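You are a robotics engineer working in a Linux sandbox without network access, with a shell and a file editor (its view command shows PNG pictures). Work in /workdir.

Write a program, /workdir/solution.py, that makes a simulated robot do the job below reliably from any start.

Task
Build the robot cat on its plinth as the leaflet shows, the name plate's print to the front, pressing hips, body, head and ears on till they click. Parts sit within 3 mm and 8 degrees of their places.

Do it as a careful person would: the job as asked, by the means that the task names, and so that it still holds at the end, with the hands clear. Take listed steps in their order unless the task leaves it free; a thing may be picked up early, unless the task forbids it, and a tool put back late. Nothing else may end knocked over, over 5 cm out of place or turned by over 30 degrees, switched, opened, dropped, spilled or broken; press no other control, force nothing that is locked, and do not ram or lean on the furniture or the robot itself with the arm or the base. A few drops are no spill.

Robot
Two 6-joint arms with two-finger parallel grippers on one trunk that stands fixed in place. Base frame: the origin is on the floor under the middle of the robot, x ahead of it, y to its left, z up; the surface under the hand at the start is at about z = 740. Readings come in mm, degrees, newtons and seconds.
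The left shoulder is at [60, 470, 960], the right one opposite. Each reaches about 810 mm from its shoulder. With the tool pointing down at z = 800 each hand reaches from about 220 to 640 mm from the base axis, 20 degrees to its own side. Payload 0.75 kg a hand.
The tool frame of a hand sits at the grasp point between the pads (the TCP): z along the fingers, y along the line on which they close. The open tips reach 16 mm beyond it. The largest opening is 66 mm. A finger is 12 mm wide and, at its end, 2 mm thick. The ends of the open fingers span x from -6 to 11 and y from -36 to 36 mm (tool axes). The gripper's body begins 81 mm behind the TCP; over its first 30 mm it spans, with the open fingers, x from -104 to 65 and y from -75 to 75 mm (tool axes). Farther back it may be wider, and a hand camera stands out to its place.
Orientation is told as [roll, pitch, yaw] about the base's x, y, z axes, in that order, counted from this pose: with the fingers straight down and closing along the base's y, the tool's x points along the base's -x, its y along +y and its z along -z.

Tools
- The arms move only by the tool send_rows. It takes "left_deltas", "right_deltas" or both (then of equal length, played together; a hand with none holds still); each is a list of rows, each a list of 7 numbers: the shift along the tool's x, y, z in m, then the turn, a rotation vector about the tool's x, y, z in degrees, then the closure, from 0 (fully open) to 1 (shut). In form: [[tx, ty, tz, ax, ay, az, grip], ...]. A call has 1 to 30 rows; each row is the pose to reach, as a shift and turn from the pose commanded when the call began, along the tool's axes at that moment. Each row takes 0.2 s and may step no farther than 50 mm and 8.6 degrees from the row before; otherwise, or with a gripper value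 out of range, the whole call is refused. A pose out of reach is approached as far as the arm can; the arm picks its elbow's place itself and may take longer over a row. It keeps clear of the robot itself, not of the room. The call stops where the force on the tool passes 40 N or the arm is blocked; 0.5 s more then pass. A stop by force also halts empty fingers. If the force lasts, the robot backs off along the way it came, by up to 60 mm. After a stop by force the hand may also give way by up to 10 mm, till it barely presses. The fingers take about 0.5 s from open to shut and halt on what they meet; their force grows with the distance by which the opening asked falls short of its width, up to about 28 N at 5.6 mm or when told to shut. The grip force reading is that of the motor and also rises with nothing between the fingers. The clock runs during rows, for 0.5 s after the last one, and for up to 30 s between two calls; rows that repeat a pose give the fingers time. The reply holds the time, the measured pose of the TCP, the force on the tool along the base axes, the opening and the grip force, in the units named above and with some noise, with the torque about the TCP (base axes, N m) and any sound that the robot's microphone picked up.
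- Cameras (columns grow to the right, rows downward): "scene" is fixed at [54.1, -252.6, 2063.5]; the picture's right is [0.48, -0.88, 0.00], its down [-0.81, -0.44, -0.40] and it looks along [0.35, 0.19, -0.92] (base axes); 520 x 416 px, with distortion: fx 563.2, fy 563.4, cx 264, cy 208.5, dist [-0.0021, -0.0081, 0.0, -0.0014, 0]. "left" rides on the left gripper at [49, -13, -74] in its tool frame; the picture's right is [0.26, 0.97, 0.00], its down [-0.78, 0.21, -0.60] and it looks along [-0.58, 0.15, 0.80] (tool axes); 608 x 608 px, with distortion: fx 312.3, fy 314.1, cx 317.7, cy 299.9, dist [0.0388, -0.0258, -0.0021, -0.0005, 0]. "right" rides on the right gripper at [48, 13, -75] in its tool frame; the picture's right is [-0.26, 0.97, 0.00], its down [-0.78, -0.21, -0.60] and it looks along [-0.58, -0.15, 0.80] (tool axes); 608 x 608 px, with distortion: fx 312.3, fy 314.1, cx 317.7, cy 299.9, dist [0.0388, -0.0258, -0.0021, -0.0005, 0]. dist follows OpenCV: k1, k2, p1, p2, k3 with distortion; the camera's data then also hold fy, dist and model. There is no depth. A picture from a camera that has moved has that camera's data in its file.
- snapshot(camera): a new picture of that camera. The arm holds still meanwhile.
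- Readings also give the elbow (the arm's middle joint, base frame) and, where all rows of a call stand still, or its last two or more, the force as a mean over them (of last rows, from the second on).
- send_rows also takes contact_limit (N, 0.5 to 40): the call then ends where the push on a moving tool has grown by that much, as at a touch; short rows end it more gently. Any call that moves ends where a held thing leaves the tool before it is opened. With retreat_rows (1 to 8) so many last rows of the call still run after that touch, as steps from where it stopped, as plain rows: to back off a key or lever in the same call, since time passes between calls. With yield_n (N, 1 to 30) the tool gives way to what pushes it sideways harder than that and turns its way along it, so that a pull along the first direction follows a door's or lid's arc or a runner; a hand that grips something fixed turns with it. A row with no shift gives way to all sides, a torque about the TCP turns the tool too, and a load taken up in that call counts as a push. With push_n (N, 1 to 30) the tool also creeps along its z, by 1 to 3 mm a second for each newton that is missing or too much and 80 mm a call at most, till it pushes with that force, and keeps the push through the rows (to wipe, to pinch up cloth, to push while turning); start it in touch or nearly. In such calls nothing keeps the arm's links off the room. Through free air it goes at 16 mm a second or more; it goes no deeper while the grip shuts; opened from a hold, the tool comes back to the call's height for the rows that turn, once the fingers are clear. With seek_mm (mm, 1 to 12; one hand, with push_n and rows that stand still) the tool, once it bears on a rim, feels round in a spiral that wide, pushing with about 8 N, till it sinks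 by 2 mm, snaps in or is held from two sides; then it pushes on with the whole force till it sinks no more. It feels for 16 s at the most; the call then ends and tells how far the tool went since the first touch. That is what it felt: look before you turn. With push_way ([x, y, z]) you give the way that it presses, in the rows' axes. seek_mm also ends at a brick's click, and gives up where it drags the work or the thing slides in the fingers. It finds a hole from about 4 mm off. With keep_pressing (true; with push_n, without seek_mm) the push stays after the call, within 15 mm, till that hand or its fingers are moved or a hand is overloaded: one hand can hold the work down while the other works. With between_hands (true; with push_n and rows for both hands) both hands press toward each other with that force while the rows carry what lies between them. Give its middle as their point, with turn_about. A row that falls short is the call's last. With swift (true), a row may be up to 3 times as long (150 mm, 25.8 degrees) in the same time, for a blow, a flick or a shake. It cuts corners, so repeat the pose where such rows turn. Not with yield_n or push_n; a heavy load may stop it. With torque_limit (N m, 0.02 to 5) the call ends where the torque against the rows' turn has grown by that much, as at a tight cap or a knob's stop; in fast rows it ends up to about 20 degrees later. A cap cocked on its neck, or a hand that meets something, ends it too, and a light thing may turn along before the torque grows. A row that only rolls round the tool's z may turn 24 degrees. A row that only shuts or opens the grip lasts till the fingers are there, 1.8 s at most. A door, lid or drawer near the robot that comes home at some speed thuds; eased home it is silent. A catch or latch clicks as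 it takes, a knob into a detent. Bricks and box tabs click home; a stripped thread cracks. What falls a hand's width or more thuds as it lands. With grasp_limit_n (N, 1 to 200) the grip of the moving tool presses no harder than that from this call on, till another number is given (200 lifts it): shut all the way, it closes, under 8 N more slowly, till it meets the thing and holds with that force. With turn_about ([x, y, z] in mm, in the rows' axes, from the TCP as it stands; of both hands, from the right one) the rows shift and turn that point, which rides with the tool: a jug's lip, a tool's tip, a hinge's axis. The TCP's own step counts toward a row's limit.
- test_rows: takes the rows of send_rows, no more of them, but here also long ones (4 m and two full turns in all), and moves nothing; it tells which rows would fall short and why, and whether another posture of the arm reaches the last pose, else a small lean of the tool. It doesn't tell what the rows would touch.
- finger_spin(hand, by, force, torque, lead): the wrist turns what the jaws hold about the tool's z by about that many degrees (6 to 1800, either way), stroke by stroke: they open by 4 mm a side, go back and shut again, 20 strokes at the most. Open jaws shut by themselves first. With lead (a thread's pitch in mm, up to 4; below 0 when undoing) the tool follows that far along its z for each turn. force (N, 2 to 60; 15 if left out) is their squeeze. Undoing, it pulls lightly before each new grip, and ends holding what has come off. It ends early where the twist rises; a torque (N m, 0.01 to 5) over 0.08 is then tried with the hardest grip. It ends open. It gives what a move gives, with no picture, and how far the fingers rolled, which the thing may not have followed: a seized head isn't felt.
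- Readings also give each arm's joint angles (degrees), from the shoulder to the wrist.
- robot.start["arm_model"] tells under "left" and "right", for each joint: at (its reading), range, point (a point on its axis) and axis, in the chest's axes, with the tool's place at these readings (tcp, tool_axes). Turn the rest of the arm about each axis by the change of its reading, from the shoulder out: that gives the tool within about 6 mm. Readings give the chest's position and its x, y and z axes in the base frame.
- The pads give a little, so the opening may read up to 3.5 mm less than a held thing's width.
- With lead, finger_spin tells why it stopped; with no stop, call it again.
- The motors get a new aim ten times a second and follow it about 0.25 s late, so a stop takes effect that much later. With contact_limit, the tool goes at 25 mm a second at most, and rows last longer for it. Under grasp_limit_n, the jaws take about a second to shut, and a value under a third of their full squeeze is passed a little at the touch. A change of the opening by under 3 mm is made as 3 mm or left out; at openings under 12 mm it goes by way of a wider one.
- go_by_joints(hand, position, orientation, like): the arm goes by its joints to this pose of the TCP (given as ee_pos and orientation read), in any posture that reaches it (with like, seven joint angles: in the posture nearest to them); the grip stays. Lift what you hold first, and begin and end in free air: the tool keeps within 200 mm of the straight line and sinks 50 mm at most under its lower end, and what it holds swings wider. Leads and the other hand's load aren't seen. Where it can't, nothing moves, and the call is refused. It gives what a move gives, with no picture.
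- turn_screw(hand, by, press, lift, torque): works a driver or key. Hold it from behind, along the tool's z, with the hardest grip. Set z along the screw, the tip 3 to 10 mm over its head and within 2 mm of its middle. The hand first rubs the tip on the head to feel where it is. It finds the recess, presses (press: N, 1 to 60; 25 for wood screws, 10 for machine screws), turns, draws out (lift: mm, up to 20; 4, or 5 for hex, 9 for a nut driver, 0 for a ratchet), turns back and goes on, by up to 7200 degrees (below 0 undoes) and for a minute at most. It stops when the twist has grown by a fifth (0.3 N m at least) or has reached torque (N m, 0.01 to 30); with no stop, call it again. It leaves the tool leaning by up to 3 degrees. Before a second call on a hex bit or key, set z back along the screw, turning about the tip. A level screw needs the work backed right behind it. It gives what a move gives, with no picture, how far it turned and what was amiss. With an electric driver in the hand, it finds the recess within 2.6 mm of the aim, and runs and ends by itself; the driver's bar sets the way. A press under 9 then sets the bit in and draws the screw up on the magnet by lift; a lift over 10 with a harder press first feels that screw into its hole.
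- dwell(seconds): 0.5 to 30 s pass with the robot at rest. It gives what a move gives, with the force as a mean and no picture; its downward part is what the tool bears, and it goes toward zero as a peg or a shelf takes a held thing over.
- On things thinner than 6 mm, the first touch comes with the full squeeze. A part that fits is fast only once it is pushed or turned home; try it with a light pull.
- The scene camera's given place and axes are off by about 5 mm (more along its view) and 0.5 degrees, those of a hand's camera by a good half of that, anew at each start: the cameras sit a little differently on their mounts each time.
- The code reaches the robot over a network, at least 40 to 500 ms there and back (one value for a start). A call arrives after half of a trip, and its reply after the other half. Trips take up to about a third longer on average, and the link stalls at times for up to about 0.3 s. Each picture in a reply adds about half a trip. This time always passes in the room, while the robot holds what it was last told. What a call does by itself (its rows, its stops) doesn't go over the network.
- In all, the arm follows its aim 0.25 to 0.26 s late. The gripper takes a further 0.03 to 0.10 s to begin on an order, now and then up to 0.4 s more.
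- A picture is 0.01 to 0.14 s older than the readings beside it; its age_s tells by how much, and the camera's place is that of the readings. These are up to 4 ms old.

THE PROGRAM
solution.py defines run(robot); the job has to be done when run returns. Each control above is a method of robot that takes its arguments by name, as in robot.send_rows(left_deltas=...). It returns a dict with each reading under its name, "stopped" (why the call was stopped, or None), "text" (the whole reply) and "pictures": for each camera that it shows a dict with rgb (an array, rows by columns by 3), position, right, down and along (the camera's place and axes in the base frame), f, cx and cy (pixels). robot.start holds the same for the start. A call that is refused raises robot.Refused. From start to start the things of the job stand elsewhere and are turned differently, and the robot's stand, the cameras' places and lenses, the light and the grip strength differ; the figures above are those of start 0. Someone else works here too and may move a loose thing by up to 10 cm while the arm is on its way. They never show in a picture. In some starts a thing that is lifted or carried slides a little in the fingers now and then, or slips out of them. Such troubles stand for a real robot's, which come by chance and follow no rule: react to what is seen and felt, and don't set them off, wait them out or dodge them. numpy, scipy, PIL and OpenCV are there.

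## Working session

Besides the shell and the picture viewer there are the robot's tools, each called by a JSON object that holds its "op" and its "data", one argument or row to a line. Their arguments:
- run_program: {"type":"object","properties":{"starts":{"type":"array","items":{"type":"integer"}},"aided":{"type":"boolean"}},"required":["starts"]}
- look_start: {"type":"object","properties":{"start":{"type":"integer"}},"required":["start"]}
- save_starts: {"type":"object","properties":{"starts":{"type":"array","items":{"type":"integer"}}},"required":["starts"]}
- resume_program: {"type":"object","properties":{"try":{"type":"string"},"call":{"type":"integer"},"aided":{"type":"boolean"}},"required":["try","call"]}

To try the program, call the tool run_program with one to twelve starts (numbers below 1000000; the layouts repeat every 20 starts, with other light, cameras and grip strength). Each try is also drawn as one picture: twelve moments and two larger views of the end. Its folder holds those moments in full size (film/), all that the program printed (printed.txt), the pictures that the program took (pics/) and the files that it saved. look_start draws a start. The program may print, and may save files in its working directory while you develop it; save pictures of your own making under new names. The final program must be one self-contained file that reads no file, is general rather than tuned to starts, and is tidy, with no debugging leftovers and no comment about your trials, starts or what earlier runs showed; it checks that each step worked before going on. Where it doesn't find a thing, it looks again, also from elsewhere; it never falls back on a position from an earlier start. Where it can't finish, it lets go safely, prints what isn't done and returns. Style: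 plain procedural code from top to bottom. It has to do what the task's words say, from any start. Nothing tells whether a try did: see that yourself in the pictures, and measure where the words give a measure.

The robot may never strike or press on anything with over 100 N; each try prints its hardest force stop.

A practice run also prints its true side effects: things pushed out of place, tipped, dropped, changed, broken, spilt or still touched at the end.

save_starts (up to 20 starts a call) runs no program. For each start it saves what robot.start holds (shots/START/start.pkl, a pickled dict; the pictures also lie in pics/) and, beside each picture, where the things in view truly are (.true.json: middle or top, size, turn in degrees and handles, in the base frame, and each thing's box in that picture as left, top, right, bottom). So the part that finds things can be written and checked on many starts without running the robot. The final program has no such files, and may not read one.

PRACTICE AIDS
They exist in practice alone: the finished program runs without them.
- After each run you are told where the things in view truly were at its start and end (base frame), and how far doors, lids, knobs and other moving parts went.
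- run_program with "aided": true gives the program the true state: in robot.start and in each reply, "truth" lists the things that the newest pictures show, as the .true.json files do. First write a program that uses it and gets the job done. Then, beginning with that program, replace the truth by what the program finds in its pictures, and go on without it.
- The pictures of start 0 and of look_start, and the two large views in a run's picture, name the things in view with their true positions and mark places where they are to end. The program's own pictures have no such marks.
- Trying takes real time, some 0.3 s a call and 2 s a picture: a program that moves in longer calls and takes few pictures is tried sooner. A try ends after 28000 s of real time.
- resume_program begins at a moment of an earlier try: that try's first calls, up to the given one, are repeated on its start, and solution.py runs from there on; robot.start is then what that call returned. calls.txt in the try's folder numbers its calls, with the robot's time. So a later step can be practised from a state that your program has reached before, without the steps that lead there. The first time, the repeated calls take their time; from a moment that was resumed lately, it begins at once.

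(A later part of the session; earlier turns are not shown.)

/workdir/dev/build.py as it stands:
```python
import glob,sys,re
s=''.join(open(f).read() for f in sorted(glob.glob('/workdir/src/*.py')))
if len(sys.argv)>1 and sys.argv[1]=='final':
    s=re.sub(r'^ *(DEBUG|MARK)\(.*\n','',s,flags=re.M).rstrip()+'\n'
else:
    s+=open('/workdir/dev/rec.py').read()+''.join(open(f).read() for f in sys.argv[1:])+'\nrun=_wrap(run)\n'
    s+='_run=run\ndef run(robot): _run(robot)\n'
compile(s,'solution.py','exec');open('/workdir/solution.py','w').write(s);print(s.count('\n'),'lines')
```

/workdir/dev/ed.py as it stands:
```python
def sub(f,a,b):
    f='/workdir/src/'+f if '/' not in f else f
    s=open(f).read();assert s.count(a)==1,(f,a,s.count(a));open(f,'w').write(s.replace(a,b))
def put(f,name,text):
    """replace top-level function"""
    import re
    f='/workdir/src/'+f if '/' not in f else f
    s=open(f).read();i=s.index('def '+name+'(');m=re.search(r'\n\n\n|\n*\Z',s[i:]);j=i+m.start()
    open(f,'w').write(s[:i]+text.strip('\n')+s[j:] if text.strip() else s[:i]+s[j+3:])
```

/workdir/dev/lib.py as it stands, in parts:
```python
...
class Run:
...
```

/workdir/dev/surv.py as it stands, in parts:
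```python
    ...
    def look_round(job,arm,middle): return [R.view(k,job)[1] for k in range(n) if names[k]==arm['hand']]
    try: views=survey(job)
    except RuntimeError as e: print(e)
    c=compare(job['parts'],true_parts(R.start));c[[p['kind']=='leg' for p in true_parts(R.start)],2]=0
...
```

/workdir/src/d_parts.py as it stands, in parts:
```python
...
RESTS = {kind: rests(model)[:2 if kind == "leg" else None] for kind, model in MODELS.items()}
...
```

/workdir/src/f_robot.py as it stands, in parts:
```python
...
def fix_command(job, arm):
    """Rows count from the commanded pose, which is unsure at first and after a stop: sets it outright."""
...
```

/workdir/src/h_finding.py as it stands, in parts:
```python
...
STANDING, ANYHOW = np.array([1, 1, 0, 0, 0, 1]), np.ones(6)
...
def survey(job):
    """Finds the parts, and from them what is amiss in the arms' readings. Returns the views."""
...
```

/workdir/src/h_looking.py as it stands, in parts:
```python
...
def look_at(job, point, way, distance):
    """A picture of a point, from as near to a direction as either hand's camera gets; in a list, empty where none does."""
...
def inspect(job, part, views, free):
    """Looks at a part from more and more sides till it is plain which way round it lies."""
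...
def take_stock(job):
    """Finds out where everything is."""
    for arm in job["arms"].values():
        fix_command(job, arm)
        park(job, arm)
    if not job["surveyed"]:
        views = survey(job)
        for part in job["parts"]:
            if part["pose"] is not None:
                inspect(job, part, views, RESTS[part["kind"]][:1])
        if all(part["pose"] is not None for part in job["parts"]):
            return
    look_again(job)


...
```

{"op": "run_program", "data": {
  "starts": [62,79,69,71,73,76,57,61,67,74],
  "aided": true
}}

```text
start 62: the program ran to its end; ended at 76 s after 37 calls; force stops 0; side effects: none; picture: runs/013_start62/film.png
truly, at the start (base frame, mm): weighted plinth middle [574.0, -42.0, 781.0], turned -94.0 degrees; robot boot middle [396.0, 69.0, 751.0], turned -102.0 degrees; ribbed leg middle [651.0, 67.0, 753.0], turned -107.0 degrees; robot arm middle [564.0, 168.0, 768.0], turned 66.0 degrees; robot boot middle [438.0, -133.0, 751.0], turned -82.0 degrees; ribbed leg middle [568.0, -177.0, 753.0], turned -56.0 degrees; robot arm middle [512.0, -262.0, 768.0], turned -71.0 degrees; cat tail middle [564.0, -290.0, 774.0], turned -41.0 degrees; bell collar middle [569.0, -373.0, 745.0], turned -92.0 degrees; name plate middle [423.0, 156.0, 749.0], turned -86.0 degrees; hip block middle [642.0, 161.0, 758.0], turned -86.0 degrees; robot body middle [643.0, 276.0, 783.0], turned -76.0 degrees; cat head middle [673.0, -257.0, 771.0], turned -130.0 degrees; cat ear middle [495.0, 207.0, 757.0], turned -103.0 degrees; cat ear middle [417.0, -289.0, 757.0], turned -86.0 degrees
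truly, at the end (base frame, mm): weighted plinth middle [574.0, -42.0, 781.0], turned -94.0 degrees; robot boot middle [396.0, 69.0, 751.0], turned -102.0 degrees; ribbed leg middle [651.0, 67.0, 753.0], turned -107.0 degrees; robot arm middle [564.0, 168.0, 768.0], turned 66.0 degrees; robot boot middle [438.0, -133.0, 751.0], turned -82.0 degrees; ribbed leg middle [568.0, -177.0, 753.0], turned -56.0 degrees; robot arm middle [512.0, -262.0, 768.0], turned -71.0 degrees; cat tail middle [564.0, -290.0, 774.0], turned -41.0 degrees; bell collar middle [569.0, -373.0, 745.0], turned -92.0 degrees; name plate middle [423.0, 156.0, 749.0], turned -86.0 degrees; hip block middle [642.0, 161.0, 758.0], turned -86.0 degrees; robot body middle [643.0, 276.0, 783.0], turned -76.0 degrees; cat head middle [673.0, -257.0, 771.0], turned -130.0 degrees; cat ear middle [495.0, 207.0, 757.0], turned -103.0 degrees; cat ear middle [417.0, -289.0, 757.0], turned -86.0 degrees
~^^^^^^^^^^^^^^^^^^^^^^^^^^^^^^^^^^^^^^^^^^^
  File "solution.py", line 1331, in inspect
    fitted, lead = best_twin(job, part, part["pose"], near, free)
                   ~~~~~~~~~^^^^^^^^^^^^^^^^^^^^^^^^^^^^^^^^^^^^^
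  File "solution.py", line 1105, in best_twin
    for twin in SQUARE_TURNS[:24 if free[3] else 4]]
                                    ~~~~^^^
IndexError: list index out of range

start 79: the program ran to its end; ended at 84 s after 37 calls; force stops 0; side effects: none; picture: runs/013_start79/film.png
truly, at the start (base frame, mm): weighted plinth middle [577.0, -92.0, 781.0], turned -117.0 degrees; robot boot middle [453.0, 51.0, 751.0], turned -94.0 degrees; ribbed leg middle [545.0, 67.0, 753.0], turned -106.0 degrees; robot arm middle [483.0, 105.0, 768.0], turned 92.0 degrees; robot boot middle [426.0, -119.0, 751.0], turned -62.0 degrees; ribbed leg middle [541.0, -240.0, 753.0], turned -83.0 degrees; robot arm middle [596.0, -313.0, 768.0], turned -76.0 degrees; cat tail middle [496.0, -354.0, 774.0], turned -45.0 degrees; bell collar middle [612.0, -383.0, 745.0], turned -99.0 degrees; name plate middle [590.0, 221.0, 749.0], turned -66.0 degrees; hip block middle [645.0, 93.0, 758.0], turned -100.0 degrees; robot body middle [687.0, 234.0, 783.0], turned -89.0 degrees; cat head middle [723.0, -243.0, 771.0], turned -71.0 degrees; cat ear middle [415.0, 165.0, 757.0], turned -83.0 degrees; cat ear middle [401.0, -202.0, 757.0], turned -84.0 degrees
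truly, at the end (base frame, mm): weighted plinth middle [577.0, -92.0, 781.0], turned -117.0 degrees; robot boot middle [453.0, 51.0, 751.0], turned -94.0 degrees; ribbed leg middle [545.0, 67.0, 753.0], turned -106.0 degrees; robot arm middle [483.0, 105.0, 768.0], turned 92.0 degrees; robot boot middle [426.0, -119.0, 751.0], turned -62.0 degrees; ribbed leg middle [541.0, -240.0, 753.0], turned -83.0 degrees; robot arm middle [596.0, -313.0, 768.0], turned -76.0 degrees; cat tail middle [496.0, -354.0, 774.0], turned -45.0 degrees; bell collar middle [612.0, -383.0, 745.0], turned -99.0 degrees; name plate middle [590.0, 221.0, 749.0], turned -66.0 degrees; hip block middle [645.0, 93.0, 758.0], turned -100.0 degrees; robot body middle [687.0, 234.0, 783.0], turned -89.0 degrees; cat head middle [723.0, -243.0, 771.0], turned -71.0 degrees; cat ear middle [415.0, 165.0, 757.0], turned -83.0 degrees; cat ear middle [401.0, -202.0, 757.0], turned -84.0 degrees
~^^^^^^^^^^^^^^^^^^^^^^^^^^^^^^^^^^^^^^^^^^^
  File "solution.py", line 1331, in inspect
    fitted, lead = best_twin(job, part, part["pose"], near, free)
                   ~~~~~~~~~^^^^^^^^^^^^^^^^^^^^^^^^^^^^^^^^^^^^^
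  File "solution.py", line 1105, in best_twin
    for twin in SQUARE_TURNS[:24 if free[3] else 4]]
                                    ~~~~^^^
IndexError: list index out of range

start 69: the program ran to its end; ended at 93 s after 37 calls; force stops 0; side effects: none; picture: runs/013_start69/film.png
truly, at the start (base frame, mm): weighted plinth middle [579.0, -79.0, 781.0], turned -123.0 degrees; robot boot middle [504.0, 81.0, 751.0], turned -94.0 degrees; ribbed leg middle [428.0, -34.0, 753.0], turned -112.0 degrees; robot arm middle [589.0, 121.0, 768.0], turned 103.0 degrees; robot boot middle [369.0, -148.0, 751.0], turned -89.0 degrees; ribbed leg middle [601.0, -222.0, 753.0], turned -102.0 degrees; robot arm middle [470.0, -229.0, 768.0], turned -121.0 degrees; cat tail middle [567.0, -358.0, 774.0], turned -52.0 degrees; bell collar middle [580.0, -289.0, 745.0], turned -80.0 degrees; name plate middle [361.0, 123.0, 749.0], turned -126.0 degrees; hip block middle [675.0, 140.0, 758.0], turned -105.0 degrees; robot body middle [572.0, 250.0, 783.0], turned -115.0 degrees; cat head middle [685.0, -241.0, 771.0], turned -78.0 degrees; cat ear middle [434.0, 175.0, 757.0], turned -96.0 degrees; cat ear middle [462.0, -277.0, 757.0], turned -75.0 degrees
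truly, at the end (base frame, mm): weighted plinth middle [579.0, -79.0, 781.0], turned -123.0 degrees; robot boot middle [504.0, 81.0, 751.0], turned -94.0 degrees; ribbed leg middle [428.0, -34.0, 753.0], turned -112.0 degrees; robot arm middle [589.0, 121.0, 768.0], turned 103.0 degrees; robot boot middle [369.0, -148.0, 751.0], turned -89.0 degrees; ribbed leg middle [601.0, -222.0, 753.0], turned -102.0 degrees; robot arm middle [470.0, -229.0, 768.0], turned -121.0 degrees; cat tail middle [567.0, -358.0, 774.0], turned -52.0 degrees; bell collar middle [580.0, -289.0, 745.0], turned -80.0 degrees; name plate middle [361.0, 123.0, 749.0], turned -126.0 degrees; hip block middle [675.0, 140.0, 758.0], turned -105.0 degrees; robot body middle [572.0, 250.0, 783.0], turned -115.0 degrees; cat head middle [685.0, -241.0, 771.0], turned -78.0 degrees; cat ear middle [434.0, 175.0, 757.0], turned -96.0 degrees; cat ear middle [462.0, -277.0, 757.0], turned -75.0 degrees
~^^^^^^^^^^^^^^^^^^^^^^^^^^^^^^^^^^^^^^^^^^^
  File "solution.py", line 1331, in inspect
    fitted, lead = best_twin(job, part, part["pose"], near, free)
                   ~~~~~~~~~^^^^^^^^^^^^^^^^^^^^^^^^^^^^^^^^^^^^^
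  File "solution.py", line 1105, in best_twin
    for twin in SQUARE_TURNS[:24 if free[3] else 4]]
                                    ~~~~^^^
IndexError: list index out of range

start 71: the program ran to its end; ended at 81 s after 37 calls; force stops 0; side effects: none; picture: runs/013_start71/film.png
truly, at the start (base frame, mm): weighted plinth middle [570.0, -75.0, 781.0], turned -77.0 degrees; robot boot middle [505.0, 77.0, 751.0], turned -65.0 degrees; ribbed leg middle [572.0, 94.0, 753.0], turned -77.0 degrees; robot arm middle [544.0, 144.0, 768.0], turned 73.0 degrees; robot boot middle [441.0, -239.0, 751.0], turned -74.0 degrees; ribbed leg middle [502.0, -195.0, 753.0], turned -88.0 degrees; robot arm middle [584.0, -301.0, 768.0], turned -111.0 degrees; cat tail middle [533.0, -359.0, 774.0], turned -72.0 degrees; bell collar middle [559.0, -415.0, 745.0], turned -100.0 degrees; name plate middle [430.0, 134.0, 749.0], turned -69.0 degrees; hip block middle [656.0, 89.0, 758.0], turned -83.0 degrees; robot body middle [608.0, 237.0, 783.0], turned -111.0 degrees; cat head middle [717.0, -304.0, 771.0], turned -60.0 degrees; cat ear middle [370.0, 65.0, 757.0], turned -112.0 degrees; cat ear middle [374.0, -236.0, 757.0], turned -58.0 degrees
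truly, at the end (base frame, mm): weighted plinth middle [570.0, -75.0, 781.0], turned -77.0 degrees; robot boot middle [505.0, 77.0, 751.0], turned -65.0 degrees; ribbed leg middle [572.0, 94.0, 753.0], turned -77.0 degrees; robot arm middle [544.0, 144.0, 768.0], turned 73.0 degrees; robot boot middle [441.0, -239.0, 751.0], turned -74.0 degrees; ribbed leg middle [502.0, -195.0, 753.0], turned -88.0 degrees; robot arm middle [584.0, -301.0, 768.0], turned -111.0 degrees; cat tail middle [533.0, -359.0, 774.0], turned -72.0 degrees; bell collar middle [559.0, -415.0, 745.0], turned -100.0 degrees; name plate middle [430.0, 134.0, 749.0], turned -69.0 degrees; hip block middle [656.0, 89.0, 758.0], turned -83.0 degrees; robot body middle [608.0, 237.0, 783.0], turned -111.0 degrees; cat head middle [717.0, -304.0, 771.0], turned -60.0 degrees; cat ear middle [370.0, 65.0, 757.0], turned -112.0 degrees; cat ear middle [374.0, -236.0, 757.0], turned -58.0 degrees
~^^^^^^^^^^^^^^^^^^^^^^^^^^^^^^^^^^^^^^^^^^^
  File "solution.py", line 1331, in inspect
    fitted, lead = best_twin(job, part, part["pose"], near, free)
                   ~~~~~~~~~^^^^^^^^^^^^^^^^^^^^^^^^^^^^^^^^^^^^^
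  File "solution.py", line 1105, in best_twin
    for twin in SQUARE_TURNS[:24 if free[3] else 4]]
                                    ~~~~^^^
IndexError: list index out of range

start 73: the program ran to its end; ended at 87 s after 37 calls; force stops 0; side effects: none; picture: runs/013_start73/film.png
truly, at the start (base frame, mm): weighted plinth middle [536.0, -87.0, 781.0], turned -86.0 degrees; robot boot middle [370.0, -64.0, 751.0], turned -88.0 degrees; ribbed leg middle [444.0, 24.0, 753.0], turned -83.0 degrees; robot arm middle [513.0, 94.0, 768.0], turned 74.0 degrees; robot boot middle [494.0, -227.0, 751.0], turned -116.0 degrees; ribbed leg middle [575.0, -221.0, 753.0], turned -66.0 degrees; robot arm middle [565.0, -271.0, 768.0], turned -83.0 degrees; cat tail middle [404.0, -333.0, 774.0], turned -57.0 degrees; bell collar middle [573.0, -403.0, 745.0], turned -49.0 degrees; name plate middle [391.0, 166.0, 749.0], turned -87.0 degrees; hip block middle [636.0, 160.0, 758.0], turned -86.0 degrees; robot body middle [557.0, 214.0, 783.0], turned -90.0 degrees; cat head middle [678.0, -276.0, 771.0], turned -118.0 degrees; cat ear middle [488.0, 30.0, 757.0], turned -93.0 degrees; cat ear middle [426.0, -225.0, 757.0], turned -114.0 degrees
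truly, at the end (base frame, mm): weighted plinth middle [536.0, -87.0, 781.0], turned -86.0 degrees; robot boot middle [370.0, -64.0, 751.0], turned -88.0 degrees; ribbed leg middle [444.0, 24.0, 753.0], turned -83.0 degrees; robot arm middle [513.0, 94.0, 768.0], turned 74.0 degrees; robot boot middle [494.0, -227.0, 751.0], turned -116.0 degrees; ribbed leg middle [575.0, -221.0, 753.0], turned -66.0 degrees; robot arm middle [565.0, -271.0, 768.0], turned -83.0 degrees; cat tail middle [404.0, -333.0, 774.0], turned -57.0 degrees; bell collar middle [573.0, -403.0, 745.0], turned -49.0 degrees; name plate middle [391.0, 166.0, 749.0], turned -87.0 degrees; hip block middle [636.0, 160.0, 758.0], turned -86.0 degrees; robot body middle [557.0, 214.0, 783.0], turned -90.0 degrees; cat head middle [678.0, -276.0, 771.0], turned -118.0 degrees; cat ear middle [488.0, 30.0, 757.0], turned -93.0 degrees; cat ear middle [426.0, -225.0, 757.0], turned -114.0 degrees
~^^^^^^^^^^^^^^^^^^^^^^^^^^^^^^^^^^^^^^^^^^^
  File "solution.py", line 1331, in inspect
    fitted, lead = best_twin(job, part, part["pose"], near, free)
                   ~~~~~~~~~^^^^^^^^^^^^^^^^^^^^^^^^^^^^^^^^^^^^^
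  File "solution.py", line 1105, in best_twin
    for twin in SQUARE_TURNS[:24 if free[3] else 4]]
                                    ~~~~^^^
IndexError: list index out of range

start 76: the program ran to its end; ended at 74 s after 37 calls; force stops 0; side effects: none; picture: runs/013_start76/film.png
truly, at the start (base frame, mm): weighted plinth middle [538.0, -104.0, 781.0], turned -69.0 degrees; robot boot middle [482.0, 68.0, 751.0], turned -102.0 degrees; ribbed leg middle [567.0, 81.0, 753.0], turned -105.0 degrees; robot arm middle [582.0, 188.0, 768.0], turned 82.0 degrees; robot boot middle [362.0, -170.0, 751.0], turned -78.0 degrees; ribbed leg middle [660.0, -262.0, 753.0], turned -116.0 degrees; robot arm middle [636.0, -310.0, 768.0], turned -90.0 degrees; cat tail middle [423.0, -340.0, 774.0], turned -66.0 degrees; bell collar middle [566.0, -352.0, 745.0], turned -44.0 degrees; name plate middle [363.0, 187.0, 749.0], turned -100.0 degrees; hip block middle [661.0, 62.0, 758.0], turned -94.0 degrees; robot body middle [573.0, 283.0, 783.0], turned -72.0 degrees; cat head middle [739.0, -269.0, 771.0], turned -92.0 degrees; cat ear middle [500.0, 153.0, 757.0], turned -89.0 degrees; cat ear middle [613.0, -259.0, 757.0], turned -89.0 degrees
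truly, at the end (base frame, mm): weighted plinth middle [538.0, -104.0, 781.0], turned -69.0 degrees; robot boot middle [482.0, 68.0, 751.0], turned -102.0 degrees; ribbed leg middle [567.0, 81.0, 753.0], turned -105.0 degrees; robot arm middle [582.0, 188.0, 768.0], turned 82.0 degrees; robot boot middle [362.0, -170.0, 751.0], turned -78.0 degrees; ribbed leg middle [660.0, -262.0, 753.0], turned -116.0 degrees; robot arm middle [636.0, -310.0, 768.0], turned -90.0 degrees; cat tail middle [423.0, -340.0, 774.0], turned -66.0 degrees; bell collar middle [566.0, -352.0, 745.0], turned -44.0 degrees; name plate middle [363.0, 187.0, 749.0], turned -100.0 degrees; hip block middle [661.0, 62.0, 758.0], turned -94.0 degrees; robot body middle [573.0, 283.0, 783.0], turned -72.0 degrees; cat head middle [739.0, -269.0, 771.0], turned -92.0 degrees; cat ear middle [500.0, 153.0, 757.0], turned -89.0 degrees; cat ear middle [613.0, -259.0, 757.0], turned -89.0 degrees
~^^^^^^^^^^^^^^^^^^^^^^^^^^^^^^^^^^^^^^^^^^^
  File "solution.py", line 1331, in inspect
    fitted, lead = best_twin(job, part, part["pose"], near, free)
                   ~~~~~~~~~^^^^^^^^^^^^^^^^^^^^^^^^^^^^^^^^^^^^^
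  File "solution.py", line 1105, in best_twin
    for twin in SQUARE_TURNS[:24 if free[3] else 4]]
                                    ~~~~^^^
IndexError: list index out of range

start 57: the program ran to its end; ended at 90 s after 37 calls; force stops 0; side effects: none; picture: runs/013_start57/film.png
truly, at the start (base frame, mm): weighted plinth middle [553.0, -66.0, 781.0], turned -112.0 degrees; robot boot middle [381.0, -58.0, 751.0], turned -121.0 degrees; ribbed leg middle [566.0, 89.0, 753.0], turned -127.0 degrees; robot arm middle [479.0, 93.0, 768.0], turned 118.0 degrees; robot boot middle [469.0, -241.0, 751.0], turned -110.0 degrees; ribbed leg middle [530.0, -248.0, 753.0], turned -93.0 degrees; robot arm middle [578.0, -283.0, 768.0], turned -92.0 degrees; cat tail middle [483.0, -324.0, 774.0], turned -79.0 degrees; bell collar middle [647.0, -398.0, 745.0], turned -99.0 degrees; name plate middle [533.0, 171.0, 749.0], turned -63.0 degrees; hip block middle [667.0, 126.0, 758.0], turned -88.0 degrees; robot body middle [620.0, 227.0, 783.0], turned -98.0 degrees; cat head middle [649.0, -269.0, 771.0], turned -121.0 degrees; cat ear middle [371.0, 121.0, 757.0], turned -95.0 degrees; cat ear middle [555.0, -360.0, 757.0], turned -123.0 degrees
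truly, at the end (base frame, mm): weighted plinth middle [553.0, -66.0, 781.0], turned -112.0 degrees; robot boot middle [381.0, -58.0, 751.0], turned -121.0 degrees; ribbed leg middle [566.0, 89.0, 753.0], turned -127.0 degrees; robot arm middle [479.0, 93.0, 768.0], turned 118.0 degrees; robot boot middle [469.0, -241.0, 751.0], turned -110.0 degrees; ribbed leg middle [530.0, -248.0, 753.0], turned -93.0 degrees; robot arm middle [578.0, -283.0, 768.0], turned -92.0 degrees; cat tail middle [483.0, -324.0, 774.0], turned -79.0 degrees; bell collar middle [647.0, -398.0, 745.0], turned -99.0 degrees; name plate middle [533.0, 171.0, 749.0], turned -63.0 degrees; hip block middle [667.0, 126.0, 758.0], turned -88.0 degrees; robot body middle [620.0, 227.0, 783.0], turned -98.0 degrees; cat head middle [649.0, -269.0, 771.0], turned -121.0 degrees; cat ear middle [371.0, 121.0, 757.0], turned -95.0 degrees; cat ear middle [555.0, -360.0, 757.0], turned -123.0 degrees
~^^^^^^^^^^^^^^^^^^^^^^^^^^^^^^^^^^^^^^^^^^^
  File "solution.py", line 1331, in inspect
    fitted, lead = best_twin(job, part, part["pose"], near, free)
                   ~~~~~~~~~^^^^^^^^^^^^^^^^^^^^^^^^^^^^^^^^^^^^^
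  File "solution.py", line 1105, in best_twin
    for twin in SQUARE_TURNS[:24 if free[3] else 4]]
                                    ~~~~^^^
IndexError: list index out of range

start 61: the program ran to its end; ended at 84 s after 37 calls; force stops 0; side effects: none; picture: runs/013_start61/film.png
truly, at the start (base frame, mm): weighted plinth middle [615.0, -105.0, 781.0], turned -63.0 degrees; robot boot middle [465.0, -51.0, 751.0], turned -90.0 degrees; ribbed leg middle [564.0, 46.0, 753.0], turned -105.0 degrees; robot arm middle [465.0, 43.0, 768.0], turned 61.0 degrees; robot boot middle [498.0, -251.0, 751.0], turned -53.0 degrees; ribbed leg middle [608.0, -236.0, 753.0], turned -88.0 degrees; robot arm middle [584.0, -312.0, 768.0], turned -88.0 degrees; cat tail middle [423.0, -353.0, 774.0], turned -90.0 degrees; bell collar middle [687.0, -396.0, 745.0], turned -76.0 degrees; name plate middle [418.0, 238.0, 749.0], turned -122.0 degrees; hip block middle [694.0, 89.0, 758.0], turned -86.0 degrees; robot body middle [565.0, 234.0, 783.0], turned -75.0 degrees; cat head middle [684.0, -285.0, 771.0], turned -110.0 degrees; cat ear middle [340.0, 50.0, 757.0], turned -122.0 degrees; cat ear middle [440.0, -218.0, 757.0], turned -79.0 degrees
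truly, at the end (base frame, mm): weighted plinth middle [615.0, -105.0, 781.0], turned -63.0 degrees; robot boot middle [465.0, -51.0, 751.0], turned -90.0 degrees; ribbed leg middle [564.0, 46.0, 753.0], turned -105.0 degrees; robot arm middle [465.0, 43.0, 768.0], turned 61.0 degrees; robot boot middle [498.0, -251.0, 751.0], turned -53.0 degrees; ribbed leg middle [608.0, -236.0, 753.0], turned -88.0 degrees; robot arm middle [584.0, -312.0, 768.0], turned -88.0 degrees; cat tail middle [423.0, -353.0, 774.0], turned -90.0 degrees; bell collar middle [687.0, -396.0, 745.0], turned -76.0 degrees; name plate middle [418.0, 238.0, 749.0], turned -122.0 degrees; hip block middle [694.0, 89.0, 758.0], turned -86.0 degrees; robot body middle [565.0, 234.0, 783.0], turned -75.0 degrees; cat head middle [684.0, -285.0, 771.0], turned -110.0 degrees; cat ear middle [340.0, 50.0, 757.0], turned -122.0 degrees; cat ear middle [440.0, -218.0, 757.0], turned -79.0 degrees
~^^^^^^^^^^^^^^^^^^^^^^^^^^^^^^^^^^^^^^^^^^^
  File "solution.py", line 1331, in inspect
    fitted, lead = best_twin(job, part, part["pose"], near, free)
                   ~~~~~~~~~^^^^^^^^^^^^^^^^^^^^^^^^^^^^^^^^^^^^^
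  File "solution.py", line 1105, in best_twin
    for twin in SQUARE_TURNS[:24 if free[3] else 4]]
                                    ~~~~^^^
IndexError: list index out of range

start 67: the program ran to its end; ended at 78 s after 37 calls; force stops 0; side effects: none; picture: runs/013_start67/film.png
truly, at the start (base frame, mm): weighted plinth middle [581.0, -126.0, 781.0], turned -90.0 degrees; robot boot middle [384.0, -20.0, 751.0], turned -95.0 degrees; ribbed leg middle [473.0, 41.0, 753.0], turned -108.0 degrees; robot arm middle [518.0, 93.0, 768.0], turned 73.0 degrees; robot boot middle [429.0, -122.0, 751.0], turned -96.0 degrees; ribbed leg middle [483.0, -255.0, 753.0], turned -93.0 degrees; robot arm middle [519.0, -318.0, 768.0], turned -103.0 degrees; cat tail middle [442.0, -297.0, 774.0], turned -78.0 degrees; bell collar middle [606.0, -389.0, 745.0], turned -104.0 degrees; name plate middle [365.0, 158.0, 749.0], turned -88.0 degrees; hip block middle [637.0, 54.0, 758.0], turned -80.0 degrees; robot body middle [646.0, 280.0, 783.0], turned -99.0 degrees; cat head middle [640.0, -265.0, 771.0], turned -63.0 degrees; cat ear middle [563.0, 203.0, 757.0], turned -128.0 degrees; cat ear middle [356.0, -276.0, 757.0], turned -117.0 degrees
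truly, at the end (base frame, mm): weighted plinth middle [581.0, -126.0, 781.0], turned -90.0 degrees; robot boot middle [384.0, -20.0, 751.0], turned -95.0 degrees; ribbed leg middle [473.0, 41.0, 753.0], turned -108.0 degrees; robot arm middle [518.0, 93.0, 768.0], turned 73.0 degrees; robot boot middle [429.0, -122.0, 751.0], turned -96.0 degrees; ribbed leg middle [483.0, -255.0, 753.0], turned -93.0 degrees; robot arm middle [519.0, -318.0, 768.0], turned -103.0 degrees; cat tail middle [442.0, -297.0, 774.0], turned -78.0 degrees; bell collar middle [606.0, -389.0, 745.0], turned -104.0 degrees; name plate middle [365.0, 158.0, 749.0], turned -88.0 degrees; hip block middle [637.0, 54.0, 758.0], turned -80.0 degrees; robot body middle [646.0, 280.0, 783.0], turned -99.0 degrees; cat head middle [640.0, -265.0, 771.0], turned -63.0 degrees; cat ear middle [563.0, 203.0, 757.0], turned -128.0 degrees; cat ear middle [356.0, -276.0, 757.0], turned -117.0 degrees
~^^^^^^^^^^^^^^^^^^^^^^^^^^^^^^^^^^^^^^^^^^^
  File "solution.py", line 1331, in inspect
    fitted, lead = best_twin(job, part, part["pose"], near, free)
                   ~~~~~~~~~^^^^^^^^^^^^^^^^^^^^^^^^^^^^^^^^^^^^^
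  File "solution.py", line 1105, in best_twin
    for twin in SQUARE_TURNS[:24 if free[3] else 4]]
                                    ~~~~^^^
IndexError: list index out of range

start 74: the program ran to its end; ended at 79 s after 38 calls; force stops 0; side effects: none; picture: runs/013_start74/film.png
truly, at the start (base frame, mm): weighted plinth middle [617.0, -91.0, 781.0], turned -72.0 degrees; robot boot middle [448.0, 57.0, 751.0], turned -125.0 degrees; ribbed leg middle [569.0, 89.0, 753.0], turned -90.0 degrees; robot arm middle [552.0, 181.0, 768.0], turned 94.0 degrees; robot boot middle [348.0, -127.0, 751.0], turned -92.0 degrees; ribbed leg middle [467.0, -159.0, 753.0], turned -108.0 degrees; robot arm middle [488.0, -201.0, 768.0], turned -86.0 degrees; cat tail middle [459.0, -387.0, 774.0], turned -86.0 degrees; bell collar middle [564.0, -334.0, 745.0], turned -106.0 degrees; name plate middle [554.0, 274.0, 749.0], turned -77.0 degrees; hip block middle [654.0, 73.0, 758.0], turned -68.0 degrees; robot body middle [647.0, 281.0, 783.0], turned -96.0 degrees; cat head middle [665.0, -293.0, 771.0], turned -102.0 degrees; cat ear middle [509.0, 102.0, 757.0], turned -87.0 degrees; cat ear middle [410.0, -327.0, 757.0], turned -98.0 degrees; folded teal t-shirt middle [582.0, 1057.0, 771.0], turned -89.0 degrees
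truly, at the end (base frame, mm): weighted plinth middle [617.0, -91.0, 781.0], turned -72.0 degrees; robot boot middle [448.0, 57.0, 751.0], turned -125.0 degrees; ribbed leg middle [569.0, 89.0, 753.0], turned -90.0 degrees; robot arm middle [552.0, 181.0, 768.0], turned 94.0 degrees; robot boot middle [348.0, -127.0, 751.0], turned -92.0 degrees; ribbed leg middle [467.0, -159.0, 753.0], turned -108.0 degrees; robot arm middle [488.0, -201.0, 768.0], turned -86.0 degrees; cat tail middle [459.0, -387.0, 774.0], turned -86.0 degrees; bell collar middle [564.0, -334.0, 745.0], turned -106.0 degrees; name plate middle [554.0, 274.0, 749.0], turned -77.0 degrees; hip block middle [654.0, 73.0, 758.0], turned -68.0 degrees; robot body middle [647.0, 281.0, 783.0], turned -96.0 degrees; cat head middle [665.0, -293.0, 771.0], turned -102.0 degrees; cat ear middle [509.0, 102.0, 757.0], turned -87.0 degrees; cat ear middle [410.0, -327.0, 757.0], turned -98.0 degrees
~^^^^^^^^^^^^^^^^^^^^^^^^^^^^^^^^^^^^^^^^^^^
  File "solution.py", line 1331, in inspect
    fitted, lead = best_twin(job, part, part["pose"], near, free)
                   ~~~~~~~~~^^^^^^^^^^^^^^^^^^^^^^^^^^^^^^^^^^^^^
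  File "solution.py", line 1105, in best_twin
    for twin in SQUARE_TURNS[:24 if free[3] else 4]]
                                    ~~~~^^^
IndexError: list index out of range
```

```bash
cd /workdir && cat > /tmp/e.py <<'E'
exec(open('/workdir/dev/ed.py').read())
sub('h_looking.py','inspect(job, part, views, RESTS[part["kind"]][:1])','inspect(job, part, views, STANDING)')
sub('/workdir/dev/surv.py','    try: views=survey(job)\n','    def fix_command(*a): pass\n    def look_at(*a): return []\n    try: take_stock(job)\n')
E
python /tmp/e.py; grep -n "RESTS" src/*.py | cut -c1-120; cat > /tmp/a.py <<'E'
exec(open('/workdir/dev/lib.py').read())
for d in sorted(glob.glob('runs/01[12]*')):
    R=Run(os.path.basename(d));last={};first=True;hist=[]
    for e in R.log:
        if e[0] in('send_rows','go_by_joints','start'): hist.append(e[2])
        if e[0] in('snapshot','start') and e[2].get('truth') and ('scene' in e[2]['pictures'] or '57' in d):
            for t in e[2]['truth']:
                if 'plinth' in t['name'] and '57' in d and last.get('p')!=t['centre']: last['p']=t['centre'];print(hist[-1]['time_s'],t['centre'],t['yaw'],[(h['left_ee_pos'],h['right_ee_pos']) for h in hist[-4:]])
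E
python /tmp/a.py; export OMP_NUM_THREADS=1 OPENBLAS_NUM_THREADS=1; (python dev/surv.py '013_start[56]*' > /tmp/1.txt 2>&1 &  python dev/surv.py '013_start7*' 012_start57 > /tmp/2.txt 2>&1; wait); cat /tmp/1.txt /tmp/2.txt
```

```text
src/d_parts.py:59:RESTS = {kind: rests(model)[:2 if kind == "leg" else None] for kind, model in MODELS.items()}
src/i_plan.py:77:    up = pose[:3, :3] @ max((lie[2, :3] for lie in RESTS[part["kind"]]), key=lambda way: way @ pose[2, 
src/i_plan.py:87:    lies = RESTS[part["kind"]][:1 if max(pose[2, 2] for pose in starts) > 0.95 else None]
src/j_carry.py:105:    poses = spare_poses(job, part, RESTS[part["kind"]]) + [arm["origin"]]
src/k_fetch.py:26:        places = spare_poses(job, part, RESTS[part["kind"]][:1])
0.0 [553.0, -66.0, 781.0] -112.0 [([355.8, 682.2, 1044.3], [433.2, -264.9, 1013.8])]
47.2 [478.0, -90.0, 781.0] -108.0 [([588.0, 165.0, 929.2], [170.7, -219.1, 1021.4]), ([512.8, 141.8, 893.9], [170.7, -219.2, 1021.4]), ([516.4, 155.1, 909.4], [170.7, -219.2, 1021.4]), ([409.0, -41.4, 900.6], [170.7, -219.2, 1021.4])]
013_start57 19 missing [] sd [2.09 0.97] twins ['ear'] worst [(0.5, 'ear'), (0.5, 'ear')] false (0.05, 'tail') adj 0.91
013_start61 17 missing [] sd [0.51 0.65] twins [] worst [(0.46, 'collar'), (0.5, 'hips')] false (0.06, 'tail') adj 0.9
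013_start62 17 missing [] sd [0.67 0.57] twins [] worst [(0.4, 'hips'), (0.52, 'collar')] false (0.05, 'tail') adj 0.91
013_start67 17 missing [] sd [2.71 1.27] twins ['plate'] worst [(0.53, 'collar'), (0.54, 'tail')] false (0.07, 'arm') adj 0.9
013_start69 16 missing [] sd [0.65 0.51] twins [] worst [(0.44, 'collar'), (0.52, 'ear')] false (0.08, 'plate') adj 0.91
012_start57 19 missing [] sd [2.3  0.88] twins ['ear'] worst [(0.5, 'ear'), (0.5, 'ear')] false (0.05, 'arm') adj 0.9
013_start71 17 missing [] sd [1.29 0.94] twins [] worst [(0.46, 'collar'), (0.53, 'hips')] false (0.06, 'arm') adj 0.9
013_start73 16 missing [] sd [1.15 0.77] twins [] worst [(0.47, 'hips'), (0.52, 'ear')] false (0.05, 'tail') adj 0.91
013_start74 16 missing [] sd [0.55 0.42] twins [] worst [(0.52, 'ear'), (0.52, 'ear')] false (0.06, 'arm') adj 0.9
013_start76 17 missing [] sd [3.43 1.86] twins [] worst [(0.5, 'tail'), (0.54, 'ear')] false (0.06, 'plate') adj 0.92
013_start79 17 missing [] sd [1.17 0.62] twins [] worst [(0.5, 'collar'), (0.5, 'head')] false (0.05, 'tail') adj 0.9
```

```bash
cd /workdir && python dev/build.py && rm -rf runs/013*/pics
```

```text
1995 lines
```

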